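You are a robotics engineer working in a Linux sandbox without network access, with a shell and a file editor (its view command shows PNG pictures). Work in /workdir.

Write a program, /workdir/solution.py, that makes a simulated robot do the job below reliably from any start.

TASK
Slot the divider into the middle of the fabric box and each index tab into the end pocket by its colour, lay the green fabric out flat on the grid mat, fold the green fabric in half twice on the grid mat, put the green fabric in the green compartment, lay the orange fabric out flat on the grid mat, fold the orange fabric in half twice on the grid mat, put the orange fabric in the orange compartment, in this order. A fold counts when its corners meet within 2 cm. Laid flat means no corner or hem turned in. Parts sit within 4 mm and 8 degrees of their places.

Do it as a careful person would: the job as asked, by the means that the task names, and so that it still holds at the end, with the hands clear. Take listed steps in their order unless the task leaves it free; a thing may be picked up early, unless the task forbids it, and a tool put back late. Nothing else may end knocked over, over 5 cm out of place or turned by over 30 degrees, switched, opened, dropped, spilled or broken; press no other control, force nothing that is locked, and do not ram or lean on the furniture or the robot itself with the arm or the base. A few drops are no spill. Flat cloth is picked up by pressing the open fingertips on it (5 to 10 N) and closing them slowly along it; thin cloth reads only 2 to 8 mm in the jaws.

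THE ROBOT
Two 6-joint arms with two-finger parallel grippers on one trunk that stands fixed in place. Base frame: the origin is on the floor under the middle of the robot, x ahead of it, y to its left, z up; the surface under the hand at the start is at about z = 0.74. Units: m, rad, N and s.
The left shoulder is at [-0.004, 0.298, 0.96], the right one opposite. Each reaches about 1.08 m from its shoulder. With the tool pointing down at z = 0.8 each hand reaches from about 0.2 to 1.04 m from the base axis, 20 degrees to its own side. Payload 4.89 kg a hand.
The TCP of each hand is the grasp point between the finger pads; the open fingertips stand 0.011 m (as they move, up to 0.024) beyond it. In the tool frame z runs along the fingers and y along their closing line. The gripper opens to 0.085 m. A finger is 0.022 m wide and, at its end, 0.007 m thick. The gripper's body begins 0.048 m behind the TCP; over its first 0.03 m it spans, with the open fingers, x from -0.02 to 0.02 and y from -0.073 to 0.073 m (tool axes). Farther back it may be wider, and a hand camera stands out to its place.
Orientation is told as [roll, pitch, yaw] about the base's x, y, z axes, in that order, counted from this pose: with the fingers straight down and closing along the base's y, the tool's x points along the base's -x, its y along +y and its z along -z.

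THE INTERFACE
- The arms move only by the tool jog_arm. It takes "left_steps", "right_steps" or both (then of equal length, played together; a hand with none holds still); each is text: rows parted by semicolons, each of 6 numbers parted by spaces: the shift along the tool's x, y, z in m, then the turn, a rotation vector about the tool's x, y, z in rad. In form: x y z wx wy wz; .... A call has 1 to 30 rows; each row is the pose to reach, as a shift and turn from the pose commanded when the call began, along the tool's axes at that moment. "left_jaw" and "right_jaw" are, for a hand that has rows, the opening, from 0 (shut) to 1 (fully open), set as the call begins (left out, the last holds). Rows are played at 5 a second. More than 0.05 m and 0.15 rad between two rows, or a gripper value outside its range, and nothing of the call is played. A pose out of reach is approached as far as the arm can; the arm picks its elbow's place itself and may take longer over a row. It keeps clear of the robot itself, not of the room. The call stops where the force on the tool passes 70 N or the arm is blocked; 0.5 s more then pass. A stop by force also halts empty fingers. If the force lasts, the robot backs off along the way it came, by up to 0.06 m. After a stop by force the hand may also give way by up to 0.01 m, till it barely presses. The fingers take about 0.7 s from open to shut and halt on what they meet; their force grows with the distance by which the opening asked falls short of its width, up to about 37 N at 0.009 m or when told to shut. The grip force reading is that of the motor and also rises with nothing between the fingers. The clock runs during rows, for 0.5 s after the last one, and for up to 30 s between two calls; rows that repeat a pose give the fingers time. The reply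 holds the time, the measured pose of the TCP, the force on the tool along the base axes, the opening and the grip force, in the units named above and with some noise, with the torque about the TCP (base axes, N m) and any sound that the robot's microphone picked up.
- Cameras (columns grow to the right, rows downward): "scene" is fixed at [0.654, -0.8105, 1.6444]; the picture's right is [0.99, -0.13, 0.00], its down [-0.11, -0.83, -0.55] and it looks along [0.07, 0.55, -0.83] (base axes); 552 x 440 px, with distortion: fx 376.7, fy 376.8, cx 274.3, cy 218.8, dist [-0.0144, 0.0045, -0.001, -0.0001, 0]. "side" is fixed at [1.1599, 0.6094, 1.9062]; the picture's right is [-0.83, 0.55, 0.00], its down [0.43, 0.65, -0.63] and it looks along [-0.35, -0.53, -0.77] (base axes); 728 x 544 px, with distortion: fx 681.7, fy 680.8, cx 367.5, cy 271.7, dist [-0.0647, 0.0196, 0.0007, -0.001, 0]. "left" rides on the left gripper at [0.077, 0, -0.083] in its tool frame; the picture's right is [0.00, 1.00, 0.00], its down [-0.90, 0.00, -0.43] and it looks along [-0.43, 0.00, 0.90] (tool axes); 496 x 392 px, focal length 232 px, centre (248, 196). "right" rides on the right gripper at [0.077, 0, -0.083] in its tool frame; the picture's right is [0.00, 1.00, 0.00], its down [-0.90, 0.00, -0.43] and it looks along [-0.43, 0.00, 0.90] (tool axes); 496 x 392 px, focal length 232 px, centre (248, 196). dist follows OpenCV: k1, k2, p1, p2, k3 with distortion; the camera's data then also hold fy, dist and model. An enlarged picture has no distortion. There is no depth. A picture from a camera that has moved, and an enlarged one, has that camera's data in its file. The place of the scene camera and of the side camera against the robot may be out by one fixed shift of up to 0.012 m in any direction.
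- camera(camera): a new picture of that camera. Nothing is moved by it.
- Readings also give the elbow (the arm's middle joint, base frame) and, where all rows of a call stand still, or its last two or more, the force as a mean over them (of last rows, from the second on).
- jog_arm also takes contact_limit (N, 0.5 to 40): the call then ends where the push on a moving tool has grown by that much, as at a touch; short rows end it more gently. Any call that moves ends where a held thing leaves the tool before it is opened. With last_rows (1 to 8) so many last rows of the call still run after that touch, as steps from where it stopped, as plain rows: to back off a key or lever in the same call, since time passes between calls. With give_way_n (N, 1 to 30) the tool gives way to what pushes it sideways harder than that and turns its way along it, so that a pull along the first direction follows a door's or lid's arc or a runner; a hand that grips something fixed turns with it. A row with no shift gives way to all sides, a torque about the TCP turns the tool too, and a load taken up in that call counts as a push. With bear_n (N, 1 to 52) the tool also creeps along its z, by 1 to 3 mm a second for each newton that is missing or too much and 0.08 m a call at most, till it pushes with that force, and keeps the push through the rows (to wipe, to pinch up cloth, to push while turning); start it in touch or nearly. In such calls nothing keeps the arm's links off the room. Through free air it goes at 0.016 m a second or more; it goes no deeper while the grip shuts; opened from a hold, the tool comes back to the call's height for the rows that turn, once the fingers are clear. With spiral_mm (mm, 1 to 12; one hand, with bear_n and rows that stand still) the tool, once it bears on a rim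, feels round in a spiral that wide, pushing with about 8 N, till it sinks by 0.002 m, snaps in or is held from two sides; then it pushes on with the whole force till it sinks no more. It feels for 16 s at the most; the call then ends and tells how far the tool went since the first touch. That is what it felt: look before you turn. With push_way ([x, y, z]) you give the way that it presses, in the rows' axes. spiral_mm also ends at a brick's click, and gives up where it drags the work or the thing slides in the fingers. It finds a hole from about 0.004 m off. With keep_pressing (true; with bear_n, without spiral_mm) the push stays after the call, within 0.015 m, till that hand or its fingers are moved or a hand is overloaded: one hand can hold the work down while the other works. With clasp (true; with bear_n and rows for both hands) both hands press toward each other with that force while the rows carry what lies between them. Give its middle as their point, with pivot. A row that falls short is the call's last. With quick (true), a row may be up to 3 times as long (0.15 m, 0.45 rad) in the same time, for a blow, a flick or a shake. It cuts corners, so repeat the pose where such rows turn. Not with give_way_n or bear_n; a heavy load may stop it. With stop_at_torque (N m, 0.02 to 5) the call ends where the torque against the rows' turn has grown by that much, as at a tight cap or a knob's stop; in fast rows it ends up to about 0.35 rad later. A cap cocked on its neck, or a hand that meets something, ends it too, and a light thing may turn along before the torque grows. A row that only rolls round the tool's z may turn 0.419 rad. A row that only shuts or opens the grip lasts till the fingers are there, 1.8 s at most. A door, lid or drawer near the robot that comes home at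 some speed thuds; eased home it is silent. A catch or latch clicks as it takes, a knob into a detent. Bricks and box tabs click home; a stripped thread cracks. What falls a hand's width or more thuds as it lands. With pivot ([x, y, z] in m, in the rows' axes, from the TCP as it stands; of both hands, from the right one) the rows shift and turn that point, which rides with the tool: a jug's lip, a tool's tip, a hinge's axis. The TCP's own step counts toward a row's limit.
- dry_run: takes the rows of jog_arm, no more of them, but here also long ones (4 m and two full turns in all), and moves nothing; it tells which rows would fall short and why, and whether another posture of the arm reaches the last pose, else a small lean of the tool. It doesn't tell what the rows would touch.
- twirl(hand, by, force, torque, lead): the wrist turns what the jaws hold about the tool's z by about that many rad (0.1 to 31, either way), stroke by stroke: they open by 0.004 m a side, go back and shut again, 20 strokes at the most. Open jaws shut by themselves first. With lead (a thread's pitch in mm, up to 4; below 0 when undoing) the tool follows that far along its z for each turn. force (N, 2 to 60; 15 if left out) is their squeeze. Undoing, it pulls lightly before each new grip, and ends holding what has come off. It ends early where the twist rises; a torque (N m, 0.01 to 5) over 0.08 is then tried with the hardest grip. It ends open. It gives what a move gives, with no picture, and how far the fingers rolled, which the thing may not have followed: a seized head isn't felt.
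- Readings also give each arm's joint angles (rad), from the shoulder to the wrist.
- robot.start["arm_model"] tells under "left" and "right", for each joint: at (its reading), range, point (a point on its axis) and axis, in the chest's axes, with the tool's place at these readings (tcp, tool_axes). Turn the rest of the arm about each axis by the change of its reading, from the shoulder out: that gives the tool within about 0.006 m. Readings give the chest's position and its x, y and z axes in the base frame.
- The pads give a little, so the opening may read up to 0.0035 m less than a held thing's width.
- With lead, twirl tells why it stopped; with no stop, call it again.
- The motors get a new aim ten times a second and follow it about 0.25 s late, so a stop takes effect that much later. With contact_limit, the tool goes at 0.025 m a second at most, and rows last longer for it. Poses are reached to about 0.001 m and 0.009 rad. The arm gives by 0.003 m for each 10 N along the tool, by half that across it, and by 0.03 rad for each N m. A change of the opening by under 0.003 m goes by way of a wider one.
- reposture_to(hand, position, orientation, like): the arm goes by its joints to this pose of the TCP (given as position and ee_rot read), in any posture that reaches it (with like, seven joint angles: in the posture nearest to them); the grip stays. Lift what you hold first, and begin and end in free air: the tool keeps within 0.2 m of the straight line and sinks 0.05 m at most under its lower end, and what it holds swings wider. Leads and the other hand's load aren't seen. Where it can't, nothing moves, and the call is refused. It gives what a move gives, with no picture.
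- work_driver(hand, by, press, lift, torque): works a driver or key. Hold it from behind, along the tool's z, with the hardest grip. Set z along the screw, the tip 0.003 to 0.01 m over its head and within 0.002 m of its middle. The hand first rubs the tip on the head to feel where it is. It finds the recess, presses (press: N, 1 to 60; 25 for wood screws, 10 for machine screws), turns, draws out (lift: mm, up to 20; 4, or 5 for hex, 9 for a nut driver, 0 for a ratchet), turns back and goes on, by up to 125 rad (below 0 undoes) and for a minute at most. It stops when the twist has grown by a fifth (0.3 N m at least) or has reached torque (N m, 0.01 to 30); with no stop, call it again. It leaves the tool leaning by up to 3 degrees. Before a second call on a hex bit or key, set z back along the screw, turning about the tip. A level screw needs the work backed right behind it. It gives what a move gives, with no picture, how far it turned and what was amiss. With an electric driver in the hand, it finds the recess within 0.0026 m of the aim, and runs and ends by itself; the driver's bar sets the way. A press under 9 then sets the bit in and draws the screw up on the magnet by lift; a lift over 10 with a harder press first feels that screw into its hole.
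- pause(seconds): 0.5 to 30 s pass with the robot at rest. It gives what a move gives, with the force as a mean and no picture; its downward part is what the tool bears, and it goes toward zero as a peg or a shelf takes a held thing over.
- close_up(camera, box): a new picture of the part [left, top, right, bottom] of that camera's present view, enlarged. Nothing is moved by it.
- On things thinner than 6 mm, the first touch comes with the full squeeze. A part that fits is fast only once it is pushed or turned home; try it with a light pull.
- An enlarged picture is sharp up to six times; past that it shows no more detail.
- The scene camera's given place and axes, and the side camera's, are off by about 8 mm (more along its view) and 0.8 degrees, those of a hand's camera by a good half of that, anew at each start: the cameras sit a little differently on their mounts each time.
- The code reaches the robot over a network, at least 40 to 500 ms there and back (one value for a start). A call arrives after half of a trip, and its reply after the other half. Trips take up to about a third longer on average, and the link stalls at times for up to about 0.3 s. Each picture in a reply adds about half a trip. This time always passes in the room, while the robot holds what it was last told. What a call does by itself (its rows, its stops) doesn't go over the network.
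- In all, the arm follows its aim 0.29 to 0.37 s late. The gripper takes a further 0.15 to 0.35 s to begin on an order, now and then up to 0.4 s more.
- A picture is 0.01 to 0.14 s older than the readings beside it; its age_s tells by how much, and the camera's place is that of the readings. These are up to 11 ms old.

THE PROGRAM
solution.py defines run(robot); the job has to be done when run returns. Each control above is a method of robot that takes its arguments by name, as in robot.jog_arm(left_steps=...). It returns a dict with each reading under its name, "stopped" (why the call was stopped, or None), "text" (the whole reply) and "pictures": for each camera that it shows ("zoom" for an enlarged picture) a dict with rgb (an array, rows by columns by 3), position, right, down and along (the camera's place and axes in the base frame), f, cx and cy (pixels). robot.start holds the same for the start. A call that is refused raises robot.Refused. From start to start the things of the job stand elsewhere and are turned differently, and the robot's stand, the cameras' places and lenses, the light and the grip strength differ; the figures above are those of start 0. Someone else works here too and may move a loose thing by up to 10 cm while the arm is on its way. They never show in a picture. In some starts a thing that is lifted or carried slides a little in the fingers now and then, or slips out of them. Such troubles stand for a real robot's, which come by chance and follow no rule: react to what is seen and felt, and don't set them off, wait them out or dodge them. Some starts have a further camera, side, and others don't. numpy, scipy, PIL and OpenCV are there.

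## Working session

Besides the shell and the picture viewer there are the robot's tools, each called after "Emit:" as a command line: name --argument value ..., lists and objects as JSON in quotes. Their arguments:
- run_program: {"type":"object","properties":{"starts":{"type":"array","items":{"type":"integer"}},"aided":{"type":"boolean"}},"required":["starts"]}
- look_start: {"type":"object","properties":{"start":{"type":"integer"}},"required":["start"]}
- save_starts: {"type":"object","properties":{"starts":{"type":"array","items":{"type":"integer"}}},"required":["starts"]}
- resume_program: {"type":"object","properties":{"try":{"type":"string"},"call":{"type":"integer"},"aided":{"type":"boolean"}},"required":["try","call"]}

Start 0 reads:
time: 0.0
left_position: [0.5605, 0.0094, 1.0936]
left_ee_rot: [0.0, 0.0, 0.0]
left_wrist_force: [0.6, 0.6, -0.1]
left_moment: [0.01, -0.02, 0.01]
left_gripper_width: 0.0853
left_gripper_force: 0.1
left_joint angles: [0.478, 0.34, 0.0, 1.293, 1.634, 1.571, 0.478]
left_elbow: [0.1824, 0.3489, 1.3606]
right_position: [0.5415, -0.4503, 1.0661]
right_ee_rot: [0.0, 0.0, 0.0]
right_wrist_force: [-0.3, -0.6, -0.4]
right_moment: [-0.01, -0.01, -0.01]
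right_gripper_width: 0.0851
right_gripper_force: 0.0
right_joint angles: [-0.344, -0.049, 0.0, 1.817, 1.768, 1.571, -0.344]
right_elbow: [0.0424, -0.4056, 1.3852]
chest position: [-0.0002, 0.0, 0.96]
chest axes: [[1.0, -0.0002, 0.0], [0.0002, 1.0, 0.0], [0.0, 0.0, 1.0]]
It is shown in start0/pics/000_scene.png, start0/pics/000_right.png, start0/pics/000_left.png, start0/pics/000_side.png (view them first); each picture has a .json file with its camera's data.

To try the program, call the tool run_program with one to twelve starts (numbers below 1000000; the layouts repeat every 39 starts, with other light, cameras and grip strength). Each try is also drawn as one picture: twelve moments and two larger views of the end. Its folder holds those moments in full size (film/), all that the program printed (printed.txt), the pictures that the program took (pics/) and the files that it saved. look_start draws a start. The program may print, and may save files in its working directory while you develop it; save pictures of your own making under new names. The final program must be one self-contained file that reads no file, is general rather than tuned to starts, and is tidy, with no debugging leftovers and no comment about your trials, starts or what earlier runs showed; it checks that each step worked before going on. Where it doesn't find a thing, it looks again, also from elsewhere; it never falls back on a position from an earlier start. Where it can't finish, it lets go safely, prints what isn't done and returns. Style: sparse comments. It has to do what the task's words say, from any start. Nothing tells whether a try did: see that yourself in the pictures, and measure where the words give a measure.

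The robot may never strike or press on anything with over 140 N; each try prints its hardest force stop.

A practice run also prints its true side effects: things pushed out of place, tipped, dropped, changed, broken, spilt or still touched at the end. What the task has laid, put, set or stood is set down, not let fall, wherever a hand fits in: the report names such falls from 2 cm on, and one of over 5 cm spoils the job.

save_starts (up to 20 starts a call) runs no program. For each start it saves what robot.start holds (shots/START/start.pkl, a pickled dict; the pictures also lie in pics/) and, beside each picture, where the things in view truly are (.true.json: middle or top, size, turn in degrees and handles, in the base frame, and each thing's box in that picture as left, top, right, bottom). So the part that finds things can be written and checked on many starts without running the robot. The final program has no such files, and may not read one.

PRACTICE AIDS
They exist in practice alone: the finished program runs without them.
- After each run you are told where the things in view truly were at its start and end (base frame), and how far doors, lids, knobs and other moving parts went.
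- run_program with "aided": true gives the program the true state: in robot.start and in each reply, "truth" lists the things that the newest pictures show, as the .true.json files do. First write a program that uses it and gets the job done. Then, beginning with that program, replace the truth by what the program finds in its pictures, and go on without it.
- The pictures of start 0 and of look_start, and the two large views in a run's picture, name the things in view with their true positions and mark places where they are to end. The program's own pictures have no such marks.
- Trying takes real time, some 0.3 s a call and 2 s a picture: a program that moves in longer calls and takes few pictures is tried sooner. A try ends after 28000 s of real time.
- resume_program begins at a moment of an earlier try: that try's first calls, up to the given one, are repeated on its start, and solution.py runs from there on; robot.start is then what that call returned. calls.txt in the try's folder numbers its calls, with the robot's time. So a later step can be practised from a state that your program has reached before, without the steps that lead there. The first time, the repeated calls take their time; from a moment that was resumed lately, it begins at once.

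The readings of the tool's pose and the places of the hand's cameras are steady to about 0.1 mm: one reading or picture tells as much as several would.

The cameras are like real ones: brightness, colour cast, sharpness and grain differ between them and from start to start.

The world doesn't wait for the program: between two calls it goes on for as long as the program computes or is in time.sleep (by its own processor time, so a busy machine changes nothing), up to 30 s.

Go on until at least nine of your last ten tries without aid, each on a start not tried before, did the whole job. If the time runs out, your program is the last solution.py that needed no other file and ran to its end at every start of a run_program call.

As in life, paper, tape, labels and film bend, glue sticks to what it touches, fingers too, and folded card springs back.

```bash
cd /workdir && ls -laR . | head -50 && cat start0/pics/*.json && nproc && free -g && python3 -c "import numpy, scipy, cv2, PIL, sys; print(sys.version, numpy.__version__, scipy.__version__, cv2.__version__, PIL.__version__)"
```

```text
.:
total 16
drwxr-xr-x  4 agent agent 4096 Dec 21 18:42 .
drwxr-xr-x 22 root  root  4096 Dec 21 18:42 ..
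drwxr-xr-x  2 agent agent 4096 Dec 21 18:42 pics
drwxr-xr-x  3 agent agent 4096 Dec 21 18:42 start0

./pics:
total 8
drwxr-xr-x 2 agent agent 4096 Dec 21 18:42 .
drwxr-xr-x 4 agent agent 4096 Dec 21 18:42 ..

./start0:
total 12
drwxr-xr-x 3 agent agent 4096 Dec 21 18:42 .
drwxr-xr-x 4 agent agent 4096 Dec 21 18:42 ..
drwxr-xr-x 2 agent agent 4096 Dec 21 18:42 pics

./start0/pics:
total 1372
drwxr-xr-x 2 agent agent   4096 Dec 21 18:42 .
drwxr-xr-x 3 agent agent   4096 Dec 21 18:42 ..
-rw-r--r-- 1 agent agent    196 Jan  1  1970 000_left.json
-rw-r--r-- 1 agent agent 281739 Jan  1  1970 000_left.png
-rw-r--r-- 1 agent agent    195 Jan  1  1970 000_right.json
-rw-r--r-- 1 agent agent 243715 Jan  1  1970 000_right.png
-rw-r--r-- 1 agent agent    275 Jan  1  1970 000_scene.json
-rw-r--r-- 1 agent agent 326792 Jan  1  1970 000_scene.png
-rw-r--r-- 1 agent agent    276 Jan  1  1970 000_side.json
-rw-r--r-- 1 agent agent 522687 Jan  1  1970 000_side.png
{"position": [0.4833, 0.0084, 1.1769], "right": [0.0013, 1.0, 0.0002], "down": [0.9024, -0.0012, 0.4308], "along": [0.4308, -0.0004, -0.9024], "f": 232.3, "cx": 248.0, "cy": 196.0, "age_s": 0.104}{"position": [0.4659, -0.4501, 1.1479], "right": [0.0018, 1.0, 0.0001], "down": [0.9024, -0.0017, 0.431], "along": [0.431, -0.0007, -0.9024], "f": 232.3, "cx": 248.0, "cy": 196.0, "age_s": 0.113}{"position": [0.654, -0.8105, 1.6444], "right": [0.991, -0.1338, 0.0], "down": [-0.1115, -0.826, -0.5525], "along": [0.0739, 0.5475, -0.8335], "f": 376.7, "cx": 274.3, "cy": 218.8, "fy": 376.8, "dist": [-0.0144, 0.0045, -0.001, -0.0001, 0], "model": "radial", "age_s": 0.105}{"position": [1.1599, 0.6094, 1.9062], "right": [-0.8339, 0.5519, 0.0], "down": [0.4274, 0.6458, -0.6327], "along": [-0.3492, -0.5276, -0.7744], "f": 681.7, "cx": 367.5, "cy":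 271.7, "fy": 680.8, "dist": [-0.0647, 0.0196, 0.0007, -0.001, 0], "model": "radial", "age_s": 0.105}2
               total        used        free      shared  buff/cache   available
Mem:               3           0           3           0           0           3
Swap:              0           0           0
3.13.15 (main, Aug  5 2026, 12:25:43) [GCC 15.3.0] 2.3.5 1.16.1 4.12.0 12.3.0
```

View /workdir/start0/pics/000_scene.png

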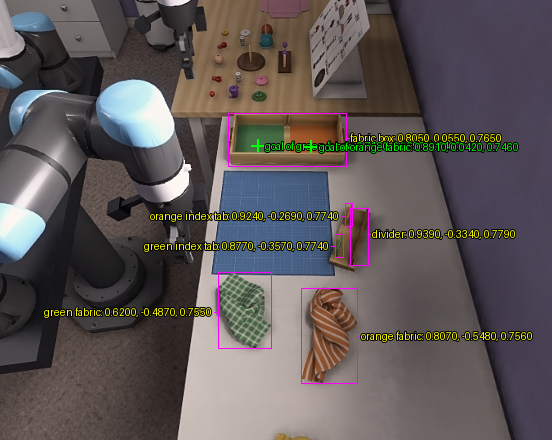

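View /workdir/start0/pics/000_side.png

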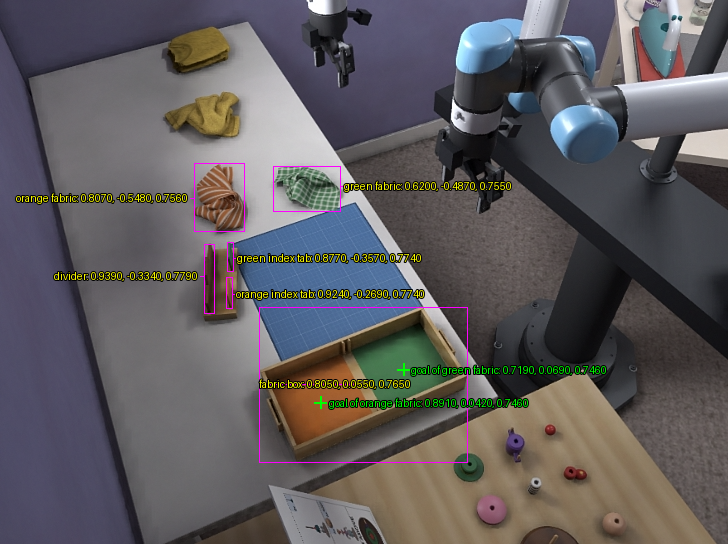

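View /workdir/start0/pics/000_left.png

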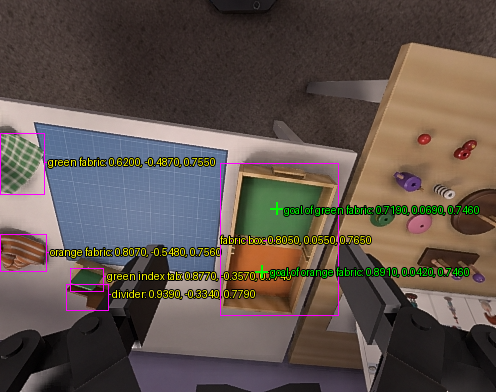

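View /workdir/start0/pics/000_right.png

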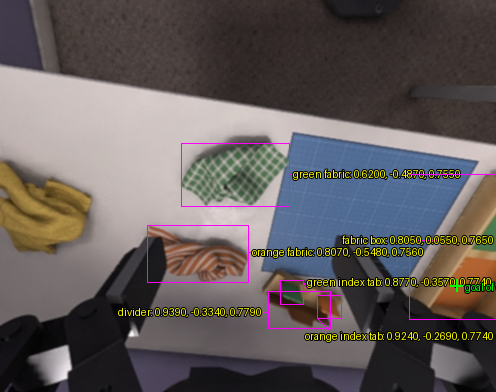

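Emit:
save_starts --starts '[0,1,2,3,4,5,6,7,8,9,10,11,12,13,14,15,16,17,18,19]'

```text
shots/0: start.pkl, pics/000_scene.true.json, pics/000_right.true.json, pics/000_left.true.json, pics/000_side.true.json
shots/1: start.pkl, pics/000_scene.true.json, pics/000_right.true.json, pics/000_left.true.json, pics/000_side.true.json
shots/2: start.pkl, pics/000_scene.true.json, pics/000_right.true.json, pics/000_left.true.json, pics/000_side.true.json
shots/3: start.pkl, pics/000_scene.true.json, pics/000_right.true.json, pics/000_left.true.json, pics/000_side.true.json
shots/4: start.pkl, pics/000_scene.true.json, pics/000_right.true.json, pics/000_left.true.json, pics/000_side.true.json
shots/5: start.pkl, pics/000_scene.true.json, pics/000_right.true.json, pics/000_left.true.json, pics/000_side.true.json
shots/6: start.pkl, pics/000_scene.true.json, pics/000_right.true.json, pics/000_left.true.json, pics/000_side.true.json
shots/7: start.pkl, pics/000_scene.true.json, pics/000_right.true.json, pics/000_left.true.json, pics/000_side.true.json
shots/8: start.pkl, pics/000_scene.true.json, pics/000_right.true.json, pics/000_left.true.json, pics/000_side.true.json
shots/9: start.pkl, pics/000_scene.true.json, pics/000_right.true.json, pics/000_left.true.json, pics/000_side.true.json
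shots/10: start.pkl, pics/000_scene.true.json, pics/000_right.true.json, pics/000_left.true.json, pics/000_side.true.json
shots/11: start.pkl, pics/000_scene.true.json, pics/000_right.true.json, pics/000_left.true.json, pics/000_side.true.json
shots/12: start.pkl, pics/000_scene.true.json, pics/000_right.true.json, pics/000_left.true.json, pics/000_side.true.json
shots/13: start.pkl, pics/000_scene.true.json, pics/000_right.true.json, pics/000_left.true.json, pics/000_side.true.json
shots/14: start.pkl, pics/000_scene.true.json, pics/000_right.true.json, pics/000_left.true.json, pics/000_side.true.json
shots/15: start.pkl, pics/000_scene.true.json, pics/000_right.true.json, pics/000_left.true.json, pics/000_side.true.json
shots/16: start.pkl, pics/000_scene.true.json, pics/000_right.true.json, pics/000_left.true.json, pics/000_side.true.json
shots/17: start.pkl, pics/000_scene.true.json, pics/000_right.true.json, pics/000_left.true.json, pics/000_side.true.json
shots/18: start.pkl, pics/000_scene.true.json, pics/000_right.true.json, pics/000_left.true.json, pics/000_side.true.json
shots/19: start.pkl, pics/000_scene.true.json, pics/000_right.true.json, pics/000_left.true.json, pics/000_side.true.json
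```

```bash
cd /workdir && ls shots/0 shots/0/pics && cat shots/0/pics/000_scene.true.json && python3 -c "
import pickle
d=pickle.load(open('shots/0/start.pkl','rb'))
for k,v in d.items():
    if k=='pictures':
        for c,p in v.items(): print(c,{a:(b.shape if hasattr(b,'shape') and a=='rgb' else b) for a,b in p.items()})
    else: print(k,':',v)
"
```

```text
shots/0:
pics
start.pkl

shots/0/pics:
000_left.json
000_left.png
000_left.true.json
000_right.json
000_right.png
000_right.true.json
000_scene.json
000_scene.png
000_scene.true.json
000_side.json
000_side.png
000_side.true.json
{"time_s": 0.0, "things": [{"name": "divider", "centre": [0.939, -0.334, 0.779], "size": [0.164, 0.006, 0.066], "yaw": -118.0, "tilt": 0, "foot_top_z": [0.746, 0.812], "box": [350, 208, 368, 265]}, {"name": "green index tab", "centre": [0.877, -0.357, 0.774], "size": [0.05, 0.004, 0.056], "yaw": -118.0, "tilt": 0, "foot_top_z": [0.746, 0.802], "box": [335, 234, 343, 257]}, {"name": "orange index tab", "centre": [0.924, -0.269, 0.774], "size": [0.05, 0.004, 0.056], "yaw": -118.0, "tilt": 0, "foot_top_z": [0.746, 0.802], "box": [345, 203, 352, 226]}, {"name": "green fabric", "centre": [0.62, -0.487, 0.755], "corners": [[0.594, -0.375, 0.74], [0.559, -0.474, 0.761], [0.633, -0.577, 0.743], [0.677, -0.532, 0.755]], "top_z": 0.785, "box": [218, 272, 271, 348]}, {"name": "grid mat", "top": [0.725, -0.226, 0.74], "size": [0.35, 0.32], "yaw": -99.0}, {"name": "green compartment", "top": [0.719, 0.069, 0.746], "size": [0.162, 0.158], "yaw": -99.0}, {"name": "orange fabric", "centre": [0.807, -0.548, 0.756], "corners": [[0.801, -0.457, 0.744], [0.727, -0.656, 0.74], [0.771, -0.671, 0.741], [0.865, -0.477, 0.745]], "top_z": 0.792, "box": [301, 288, 357, 383]}, {"name": "orange compartment", "top":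 [0.891, 0.042, 0.746], "size": [0.162, 0.158], "yaw": -99.0}, {"name": "fabric box", "centre": [0.805, 0.055, 0.765], "size": [0.18, 0.367, 0.05], "yaw": -99.0, "tilt": 0, "foot_top_z": [0.74, 0.79], "box": [228, 113, 346, 166]}]}stopped : None
text : time: 0.0
left_position: [0.5605, 0.0094, 1.0936]
left_ee_rot: [0.0, 0.0, 0.0]
left_wrist_force: [0.6, 0.6, -0.1]
left_moment: [0.01, -0.02, 0.01]
left_gripper_width: 0.0853
left_gripper_force: 0.1
left_joint angles: [0.478, 0.34, 0.0, 1.293, 1.634, 1.571, 0.478]
left_elbow: [0.1824, 0.3489, 1.3606]
right_position: [0.5415, -0.4503, 1.0661]
right_ee_rot: [0.0, 0.0, 0.0]
right_wrist_force: [-0.3, -0.6, -0.4]
right_moment: [-0.01, -0.01, -0.01]
right_gripper_width: 0.0851
right_gripper_force: 0.0
right_joint angles: [-0.344, -0.049, 0.0, 1.817, 1.768, 1.571, -0.344]
right_elbow: [0.0424, -0.4056, 1.3852]
chest position: [-0.0002, 0.0, 0.96]
chest axes: [[1.0, -0.0002, 0.0], [0.0002, 1.0, 0.0], [0.0, 0.0, 1.0]]
time : 0.0
left_position : [0.5605, 0.0094, 1.0936]
left_ee_rot : [0.0, 0.0, 0.0]
left_wrist_force : [0.6, 0.6, -0.1]
left_moment : [0.01, -0.02, 0.01]
left_gripper_width : 0.0853
left_gripper_force : 0.1
left_joint angles : [0.478, 0.34, 0.0, 1.293, 1.634, 1.571, 0.478]
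left_elbow : [0.1824, 0.3489, 1.3606]
right_position : [0.5415, -0.4503, 1.0661]
right_ee_rot : [0.0, 0.0, 0.0]
right_wrist_force : [-0.3, -0.6, -0.4]
right_moment : [-0.01, -0.01, -0.01]
right_gripper_width : 0.0851
right_gripper_force : 0.0
right_joint angles : [-0.344, -0.049, 0.0, 1.817, 1.768, 1.571, -0.344]
right_elbow : [0.0424, -0.4056, 1.3852]
chest position : [-0.0002, 0.0, 0.96]
chest axes : [[1.0, -0.0002, 0.0], [0.0002, 1.0, 0.0], [0.0, 0.0, 1.0]]
scene {'position': array([ 0.654 , -0.8105,  1.6444]), 'right': array([ 0.991 , -0.1338,  0.    ]), 'down': array([-0.1115, -0.826 , -0.5525]), 'along': array([ 0.0739,  0.5475, -0.8335]), 'f': 376.7, 'cx': 274.3, 'cy': 218.8, 'fy': 376.8, 'dist': array([-0.0144,  0.0045, -0.001 , -0.0001,  0.    ]), 'model': 'radial', 'age_s': 0.105, 'rgb': (440, 552, 3)}
right {'position': array([ 0.4659, -0.4501,  1.1479]), 'right': array([1.8e-03, 1.0e+00, 1.0e-04]), 'down': array([ 0.9024, -0.0017,  0.431 ]), 'along': array([ 4.310e-01, -7.000e-04, -9.024e-01]), 'f': 232.3, 'cx': 248.0, 'cy': 196.0, 'age_s': 0.113, 'rgb': (392, 496, 3)}
left {'position': array([0.4833, 0.0084, 1.1769]), 'right': array([1.3e-03, 1.0e+00, 2.0e-04]), 'down': array([ 0.9024, -0.0012,  0.4308]), 'along': array([ 4.308e-01, -4.000e-04, -9.024e-01]), 'f': 232.3, 'cx': 248.0, 'cy': 196.0, 'age_s': 0.104, 'rgb': (392, 496, 3)}
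side {'position': array([1.1599, 0.6094, 1.9062]), 'right': array([-0.8339,  0.5519,  0.    ]), 'down': array([ 0.4274,  0.6458, -0.6327]), 'along': array([-0.3492, -0.5276, -0.7744]), 'f': 681.7, 'cx': 367.5, 'cy': 271.7, 'fy': 680.8, 'dist': array([-0.0647,  0.0196,  0.0007, -0.001 ,  0.    ]), 'model': 'radial', 'age_s': 0.105, 'rgb': (544, 728, 3)}
arm_model : {'left': {'at': [0.47874, 0.34104, 0.0, 1.29311, 1.63415, 1.5708, 0.47857], 'range': [[-2.96706, 2.96706], [-1.65806, 1.95477], [0.0, 0.0], [0.03491, 2.86234], [-1.15192, 4.76475], [-2.96706, 2.96706], [-3.05433, 3.05433]], 'point': [[0.06, 0.42, 0.0], [-0.0036, 0.2975, 0.0], [-0.0036, 0.2975, 0.0], [0.183, 0.3483, 0.4005], [0.5302, 0.1681, 0.3757], [0.4717, 0.0554, 0.3757], [0.5605, 0.0093, 0.2757]], 'axis': [[0.0, 0.0, -1.0], [0.4606, 0.8876, 0.0], [0.0, 0.0, 0.0], [0.4606, 0.8876, 0.0], [-0.4606, -0.8876, 0.0], [0.8876, -0.4606, 0.0], [0.0, 0.0, 1.0]], 'slides': [False, False, False, False, False, False, False], 'tcp': [0.5605, 0.0093, 0.1336], 'tool_axes': [[-1.0, 0.0002, 0.0], [0.0002, 1.0, 0.0], [0.0, 0.0, -1.0]]}, 'right': {'at': [-0.344, -0.04957, 0.0, 1.81654, 1.76715, 1.57062, -0.34383], 'range': [[-2.96706, 2.96706], [-1.65806, 1.95477], [0.0, 0.0], [0.03491, 2.86234], [-1.15192, 4.76475], [-2.96706, 2.96706], [-3.05433, 3.05433]], 'point': [[0.06, -0.42, 0.0], [0.1066, -0.2901, 0.0], [0.1066, -0.2901, 0.0], [0.0425, -0.4063, 0.4245], [0.4045, -0.536, 0.3481], [0.4473, -0.4164, 0.3481], [0.5415, -0.4502, 0.2481]], 'axis': [[0.0, 0.0, 1.0], [0.3373, 0.9414, 0.0], [0.0, 0.0, 0.0], [0.3373, 0.9414, 0.0], [-0.3373, -0.9414, 0.0], [-0.9414, 0.3373, -0.0002], [0.0002, 0.0, -1.0]], 'slides': [False, False, False, False, False, False, False], 'tcp': [0.5415, -0.4502, 0.106], 'tool_axes': [[-1.0, 0.0003, -0.0002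], [0.0003, 1.0, 0.0], [0.0002, 0.0, -1.0]]}}
```

```bash
cd /workdir && mkdir -p tools view && python3 -c "
import json,glob
import numpy as np
from PIL import Image
for s in range(20):
    th={}
    for f in glob.glob(f'shots/{s}/pics/*.true.json'):
        for t in json.load(open(f))['things']: th[t['name']]=t
    print(s, end=' ')
    for n in ['fabric box','grid mat','divider','green index tab','orange index tab','green compartment','green fabric','orange fabric']:
        t=th.get(n)
        if t is None: print(n,'NONE',end=' | ');continue
        print(n.split()[0][:3]+n.split()[-1][:3],t.get('centre',t.get('top')),t.get('yaw',''),t.get('size','') if s<20 else '',end=' | ')
    print()
ims=[Image.open(f'shots/{s}/pics/000_scene.png') for s in range(20)]
print([i.size for i in ims])
W=Image.new('RGB',(552*4,440*3))
for k in range(12): W.paste(ims[k],(552*(k%4),440*(k//4)))
W.save('view/m1.png')
"
```

```text
0 fabbox [0.805, 0.055, 0.765] -99.0 [0.18, 0.367, 0.05] | grimat [0.725, -0.226, 0.74] -99.0 [0.35, 0.32] | divdiv [0.939, -0.334, 0.779] -118.0 [0.164, 0.006, 0.066] | gretab [0.877, -0.357, 0.774] -118.0 [0.05, 0.004, 0.056] | oratab [0.924, -0.269, 0.774] -118.0 [0.05, 0.004, 0.056] | grecom [0.719, 0.069, 0.746] -99.0 [0.162, 0.158] | grefab [0.62, -0.487, 0.755]   | orafab [0.807, -0.548, 0.756]   | 
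1 fabbox [0.805, 0.055, 0.765] -99.0 [0.18, 0.367, 0.05] | grimat [0.725, -0.226, 0.74] -99.0 [0.35, 0.32] | divdiv [0.97, -0.267, 0.779] -123.0 [0.164, 0.006, 0.066] | gretab [0.906, -0.285, 0.774] -123.0 [0.05, 0.004, 0.056] | oratab [0.96, -0.201, 0.774] -123.0 [0.05, 0.004, 0.056] | grecom [0.719, 0.069, 0.746] -99.0 [0.162, 0.158] | grefab [0.62, -0.487, 0.755]   | orafab [0.807, -0.548, 0.756]   | 
2 fabbox [0.805, 0.055, 0.765] -99.0 [0.18, 0.367, 0.05] | grimat [0.725, -0.226, 0.74] -99.0 [0.35, 0.32] | divdiv [1.008, -0.23, 0.779] -125.0 [0.164, 0.006, 0.066] | gretab [0.943, -0.245, 0.774] -125.0 [0.05, 0.004, 0.056] | oratab [1.001, -0.164, 0.774] -125.0 [0.05, 0.004, 0.056] | grecom [0.719, 0.069, 0.746] -99.0 [0.162, 0.158] | grefab [0.621, -0.487, 0.755]   | orafab [0.807, -0.548, 0.756]   | 
3 fabbox [0.805, 0.055, 0.765] -99.0 [0.18, 0.367, 0.05] | grimat [0.725, -0.226, 0.74] -99.0 [0.35, 0.32] | divdiv [1.013, -0.217, 0.779] -123.0 [0.164, 0.006, 0.066] | gretab [0.949, -0.235, 0.774] -123.0 [0.05, 0.004, 0.056] | oratab [1.003, -0.151, 0.774] -123.0 [0.05, 0.004, 0.056] | grecom [0.719, 0.069, 0.746] -99.0 [0.162, 0.158] | grefab [0.621, -0.487, 0.755]   | orafab [0.807, -0.548, 0.756]   | 
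4 fabbox [0.805, 0.055, 0.765] -99.0 [0.18, 0.367, 0.05] | grimat [0.725, -0.226, 0.74] -99.0 [0.35, 0.32] | divdiv [0.938, -0.302, 0.779] -98.0 [0.164, 0.006, 0.066] | gretab [0.887, -0.345, 0.774] -98.0 [0.05, 0.004, 0.056] | oratab [0.901, -0.246, 0.774] -98.0 [0.05, 0.004, 0.056] | grecom [0.719, 0.069, 0.746] -99.0 [0.162, 0.158] | grefab [0.621, -0.487, 0.755]   | orafab [0.807, -0.548, 0.756]   | 
5 fabbox [0.805, 0.055, 0.765] -99.0 [0.18, 0.367, 0.05] | grimat [0.725, -0.226, 0.74] -99.0 [0.35, 0.32] | divdiv [0.961, -0.268, 0.779] -131.0 [0.164, 0.006, 0.066] | gretab [0.895, -0.277, 0.774] -131.0 [0.05, 0.004, 0.056] | oratab [0.961, -0.201, 0.774] -131.0 [0.05, 0.004, 0.056] | grecom [0.719, 0.069, 0.746] -99.0 [0.162, 0.158] | grefab [0.621, -0.487, 0.755]   | orafab [0.807, -0.548, 0.756]   | 
6 fabbox [0.805, 0.055, 0.765] -99.0 [0.18, 0.367, 0.05] | grimat [0.725, -0.226, 0.74] -99.0 [0.35, 0.32] | divdiv [0.964, -0.304, 0.779] -101.0 [0.164, 0.006, 0.066] | gretab [0.912, -0.344, 0.774] -101.0 [0.05, 0.004, 0.056] | oratab [0.93, -0.246, 0.774] -101.0 [0.05, 0.004, 0.056] | grecom [0.719, 0.069, 0.746] -99.0 [0.162, 0.158] | grefab [0.621, -0.487, 0.755]   | orafab [0.807, -0.548, 0.756]   | 
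7 fabbox [0.805, 0.055, 0.765] -99.0 [0.18, 0.367, 0.05] | grimat [0.725, -0.226, 0.74] -99.0 [0.35, 0.32] | divdiv [0.964, -0.301, 0.779] -93.0 [0.164, 0.006, 0.066] | gretab [0.918, -0.349, 0.774] -93.0 [0.05, 0.004, 0.056] | oratab [0.922, -0.249, 0.774] -93.0 [0.05, 0.004, 0.056] | grecom [0.719, 0.069, 0.746] -99.0 [0.162, 0.158] | grefab [0.621, -0.487, 0.755]   | orafab [0.807, -0.548, 0.756]   | 
8 fabbox [0.805, 0.055, 0.765] -99.0 [0.18, 0.367, 0.05] | grimat [0.725, -0.226, 0.74] -99.0 [0.35, 0.32] | divdiv [0.99, -0.238, 0.779] -91.0 [0.164, 0.006, 0.066] | gretab [0.946, -0.287, 0.774] -91.0 [0.05, 0.004, 0.056] | oratab [0.947, -0.187, 0.774] -91.0 [0.05, 0.004, 0.056] | grecom [0.719, 0.069, 0.746] -99.0 [0.162, 0.158] | grefab [0.621, -0.487, 0.755]   | orafab [0.807, -0.548, 0.756]   | 
9 fabbox [0.805, 0.055, 0.765] -99.0 [0.18, 0.367, 0.05] | grimat [0.725, -0.226, 0.74] -99.0 [0.35, 0.32] | divdiv [0.961, -0.227, 0.779] -111.0 [0.164, 0.006, 0.066] | gretab [0.902, -0.258, 0.774] -111.0 [0.05, 0.004, 0.056] | oratab [0.938, -0.165, 0.774] -111.0 [0.05, 0.004, 0.056] | grecom [0.719, 0.069, 0.746] -99.0 [0.162, 0.158] | grefab [0.621, -0.487, 0.755]   | orafab [0.807, -0.548, 0.756]   | 
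10 fabric box NONE | grimat [0.725, -0.226, 0.74] -99.0 [0.35, 0.32] | divdiv [0.974, -0.216, 0.779] -102.0 [0.164, 0.006, 0.066] | gretab [0.921, -0.256, 0.774] -102.0 [0.05, 0.004, 0.056] | oratab [0.941, -0.158, 0.774] -102.0 [0.05, 0.004, 0.056] | grecom [0.719, 0.069, 0.746] -99.0 [0.162, 0.158] | grefab [0.62, -0.487, 0.755]   | orafab [0.807, -0.548, 0.756]   | 
11 fabbox [0.805, 0.055, 0.765] -99.0 [0.18, 0.367, 0.05] | grimat [0.725, -0.226, 0.74] -99.0 [0.35, 0.32] | divdiv [0.984, -0.234, 0.779] -124.0 [0.164, 0.006, 0.066] | gretab [0.92, -0.252, 0.774] -124.0 [0.05, 0.004, 0.056] | oratab [0.976, -0.168, 0.774] -124.0 [0.05, 0.004, 0.056] | grecom [0.719, 0.069, 0.746] -99.0 [0.162, 0.158] | grefab [0.62, -0.487, 0.755]   | orafab [0.807, -0.548, 0.756]   | 
12 fabbox [0.805, 0.055, 0.765] -99.0 [0.18, 0.367, 0.05] | grimat [0.725, -0.226, 0.74] -99.0 [0.35, 0.32] | divdiv [0.947, -0.257, 0.779] -97.0 [0.164, 0.006, 0.066] | gretab [0.898, -0.302, 0.774] -97.0 [0.05, 0.004, 0.056] | oratab [0.909, -0.202, 0.774] -97.0 [0.05, 0.004, 0.056] | grecom [0.719, 0.069, 0.746] -99.0 [0.162, 0.158] | grefab [0.62, -0.487, 0.755]   | orafab [0.807, -0.548, 0.756]   | 
13 fabbox [0.805, 0.055, 0.765] -99.0 [0.18, 0.367, 0.05] | grimat [0.725, -0.226, 0.74] -99.0 [0.35, 0.32] | divdiv [0.995, -0.193, 0.779] -85.0 [0.164, 0.006, 0.066] | gretab [0.956, -0.247, 0.774] -85.0 [0.05, 0.004, 0.056] | oratab [0.947, -0.147, 0.774] -85.0 [0.05, 0.004, 0.056] | grecom [0.719, 0.069, 0.746] -99.0 [0.162, 0.158] | grefab [0.621, -0.487, 0.755]   | orafab [0.807, -0.548, 0.756]   | 
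14 fabbox [0.805, 0.055, 0.765] -99.0 [0.18, 0.367, 0.05] | grimat [0.725, -0.226, 0.74] -99.0 [0.35, 0.32] | divdiv [0.988, -0.241, 0.779] -114.0 [0.164, 0.006, 0.066] | gretab [0.927, -0.268, 0.774] -114.0 [0.05, 0.004, 0.056] | oratab [0.968, -0.177, 0.774] -114.0 [0.05, 0.004, 0.056] | grecom [0.719, 0.069, 0.746] -99.0 [0.162, 0.158] | grefab [0.621, -0.487, 0.755]   | orafab [0.807, -0.548, 0.756]   | 
15 fabbox [0.805, 0.055, 0.765] -99.0 [0.18, 0.367, 0.05] | grimat [0.725, -0.226, 0.74] -99.0 [0.35, 0.32] | divdiv [0.97, -0.215, 0.779] -113.0 [0.164, 0.006, 0.066] | gretab [0.91, -0.244, 0.774] -113.0 [0.05, 0.004, 0.056] | oratab [0.949, -0.152, 0.774] -113.0 [0.05, 0.004, 0.056] | grecom [0.719, 0.069, 0.746] -99.0 [0.162, 0.158] | grefab [0.621, -0.487, 0.755]   | orafab [0.807, -0.548, 0.756]   | 
16 fabbox [0.805, 0.055, 0.765] -99.0 [0.18, 0.367, 0.05] | grimat [0.725, -0.226, 0.74] -99.0 [0.35, 0.32] | divdiv [0.984, -0.229, 0.779] -104.0 [0.164, 0.006, 0.066] | gretab [0.93, -0.267, 0.774] -104.0 [0.05, 0.004, 0.056] | oratab [0.954, -0.17, 0.774] -104.0 [0.05, 0.004, 0.056] | grecom [0.719, 0.069, 0.746] -99.0 [0.162, 0.158] | grefab [0.62, -0.487, 0.755]   | orafab [0.807, -0.548, 0.756]   | 
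17 fabbox [0.805, 0.055, 0.765] -99.0 [0.18, 0.367, 0.05] | grimat [0.725, -0.226, 0.74] -99.0 [0.35, 0.32] | divdiv [0.994, -0.22, 0.779] -86.0 [0.164, 0.006, 0.066] | gretab [0.953, -0.273, 0.774] -86.0 [0.05, 0.004, 0.056] | oratab [0.947, -0.173, 0.774] -86.0 [0.05, 0.004, 0.056] | grecom [0.719, 0.069, 0.746] -99.0 [0.162, 0.158] | grefab [0.621, -0.487, 0.755]   | orafab [0.807, -0.548, 0.756]   | 
18 fabbox [0.805, 0.055, 0.765] -99.0 [0.18, 0.367, 0.05] | grimat [0.725, -0.226, 0.74] -99.0 [0.35, 0.32] | divdiv [0.983, -0.21, 0.779] -108.0 [0.164, 0.006, 0.066] | gretab [0.926, -0.244, 0.774] -108.0 [0.05, 0.004, 0.056] | oratab [0.957, -0.149, 0.774] -108.0 [0.05, 0.004, 0.056] | grecom [0.719, 0.069, 0.746] -99.0 [0.162, 0.158] | grefab [0.62, -0.487, 0.755]   | orafab [0.807, -0.548, 0.756]   | 
19 fabbox [0.805, 0.055, 0.765] -99.0 [0.18, 0.367, 0.05] | grimat [0.725, -0.226, 0.74] -99.0 [0.35, 0.32] | divdiv [0.997, -0.211, 0.779] -128.0 [0.164, 0.006, 0.066] | gretab [0.932, -0.224, 0.774] -128.0 [0.05, 0.004, 0.056] | oratab [0.993, -0.145, 0.774] -128.0 [0.05, 0.004, 0.056] | grecom [0.719, 0.069, 0.746] -99.0 [0.162, 0.158] | grefab [0.621, -0.487, 0.755]   | orafab [0.807, -0.548, 0.756]   | 
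[(552, 440), (552, 440), (552, 440), (552, 440), (552, 440), (552, 440), (552, 440), (552, 440), (552, 440), (552, 440), (552, 440), (552, 440), (552, 440), (552, 440), (552, 440), (552, 440), (552, 440), (552, 440), (552, 440), (552, 440)]
```

View /workdir/view/m1.png

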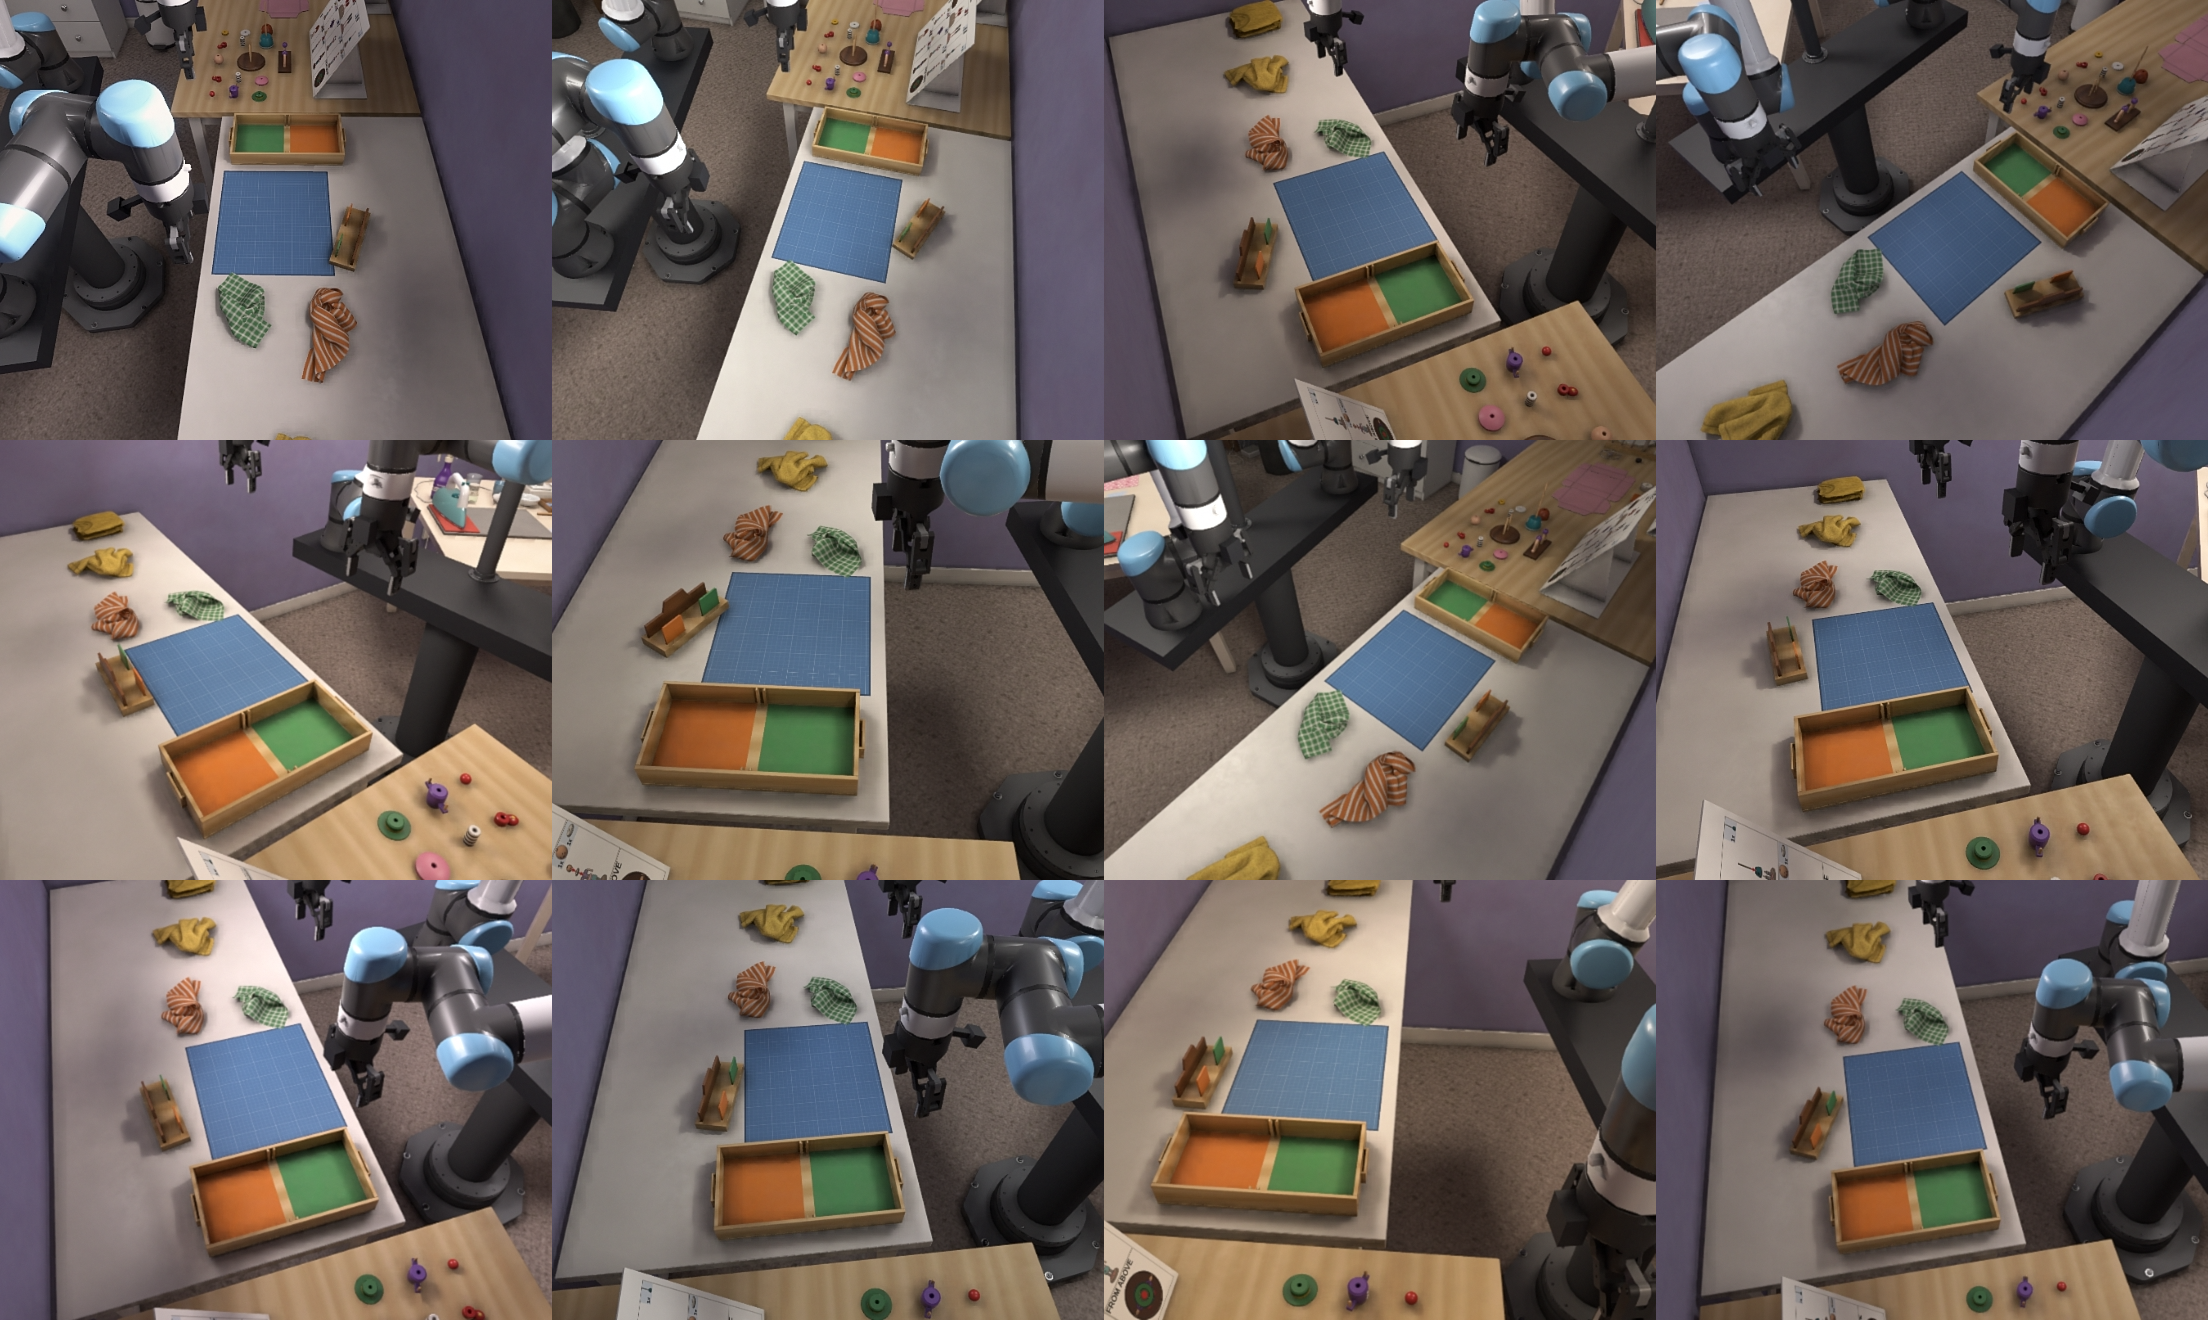

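Emit:
save_starts --starts '[20,21,22,23,24,25,26,27,28,29,30,31,32,33,34,35,36,37,38,1039]'

```text
shots/20: start.pkl, pics/000_scene.true.json, pics/000_right.true.json, pics/000_left.true.json, pics/000_side.true.json
shots/21: start.pkl, pics/000_scene.true.json, pics/000_right.true.json, pics/000_left.true.json, pics/000_side.true.json
shots/22: start.pkl, pics/000_scene.true.json, pics/000_right.true.json, pics/000_left.true.json, pics/000_side.true.json
shots/23: start.pkl, pics/000_scene.true.json, pics/000_right.true.json, pics/000_left.true.json, pics/000_side.true.json
shots/24: start.pkl, pics/000_scene.true.json, pics/000_right.true.json, pics/000_left.true.json, pics/000_side.true.json
shots/25: start.pkl, pics/000_scene.true.json, pics/000_right.true.json, pics/000_left.true.json, pics/000_side.true.json
shots/26: start.pkl, pics/000_scene.true.json, pics/000_right.true.json, pics/000_left.true.json, pics/000_side.true.json
shots/27: start.pkl, pics/000_scene.true.json, pics/000_right.true.json, pics/000_left.true.json, pics/000_side.true.json
shots/28: start.pkl, pics/000_scene.true.json, pics/000_right.true.json, pics/000_left.true.json, pics/000_side.true.json
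shots/29: start.pkl, pics/000_scene.true.json, pics/000_right.true.json, pics/000_left.true.json, pics/000_side.true.json
shots/30: start.pkl, pics/000_scene.true.json, pics/000_right.true.json, pics/000_left.true.json, pics/000_side.true.json
shots/31: start.pkl, pics/000_scene.true.json, pics/000_right.true.json, pics/000_left.true.json, pics/000_side.true.json
shots/32: start.pkl, pics/000_scene.true.json, pics/000_right.true.json, pics/000_left.true.json, pics/000_side.true.json
shots/33: start.pkl, pics/000_scene.true.json, pics/000_right.true.json, pics/000_left.true.json, pics/000_side.true.json
shots/34: start.pkl, pics/000_scene.true.json, pics/000_right.true.json, pics/000_left.true.json, pics/000_side.true.json
shots/35: start.pkl, pics/000_scene.true.json, pics/000_right.true.json, pics/000_left.true.json, pics/000_side.true.json
shots/36: start.pkl, pics/000_scene.true.json, pics/000_right.true.json, pics/000_left.true.json, pics/000_side.true.json
shots/37: start.pkl, pics/000_scene.true.json, pics/000_right.true.json, pics/000_left.true.json, pics/000_side.true.json
shots/38: start.pkl, pics/000_scene.true.json, pics/000_right.true.json, pics/000_left.true.json, pics/000_side.true.json
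shots/1039: start.pkl, pics/000_scene.true.json, pics/000_right.true.json, pics/000_left.true.json, pics/000_side.true.json
```

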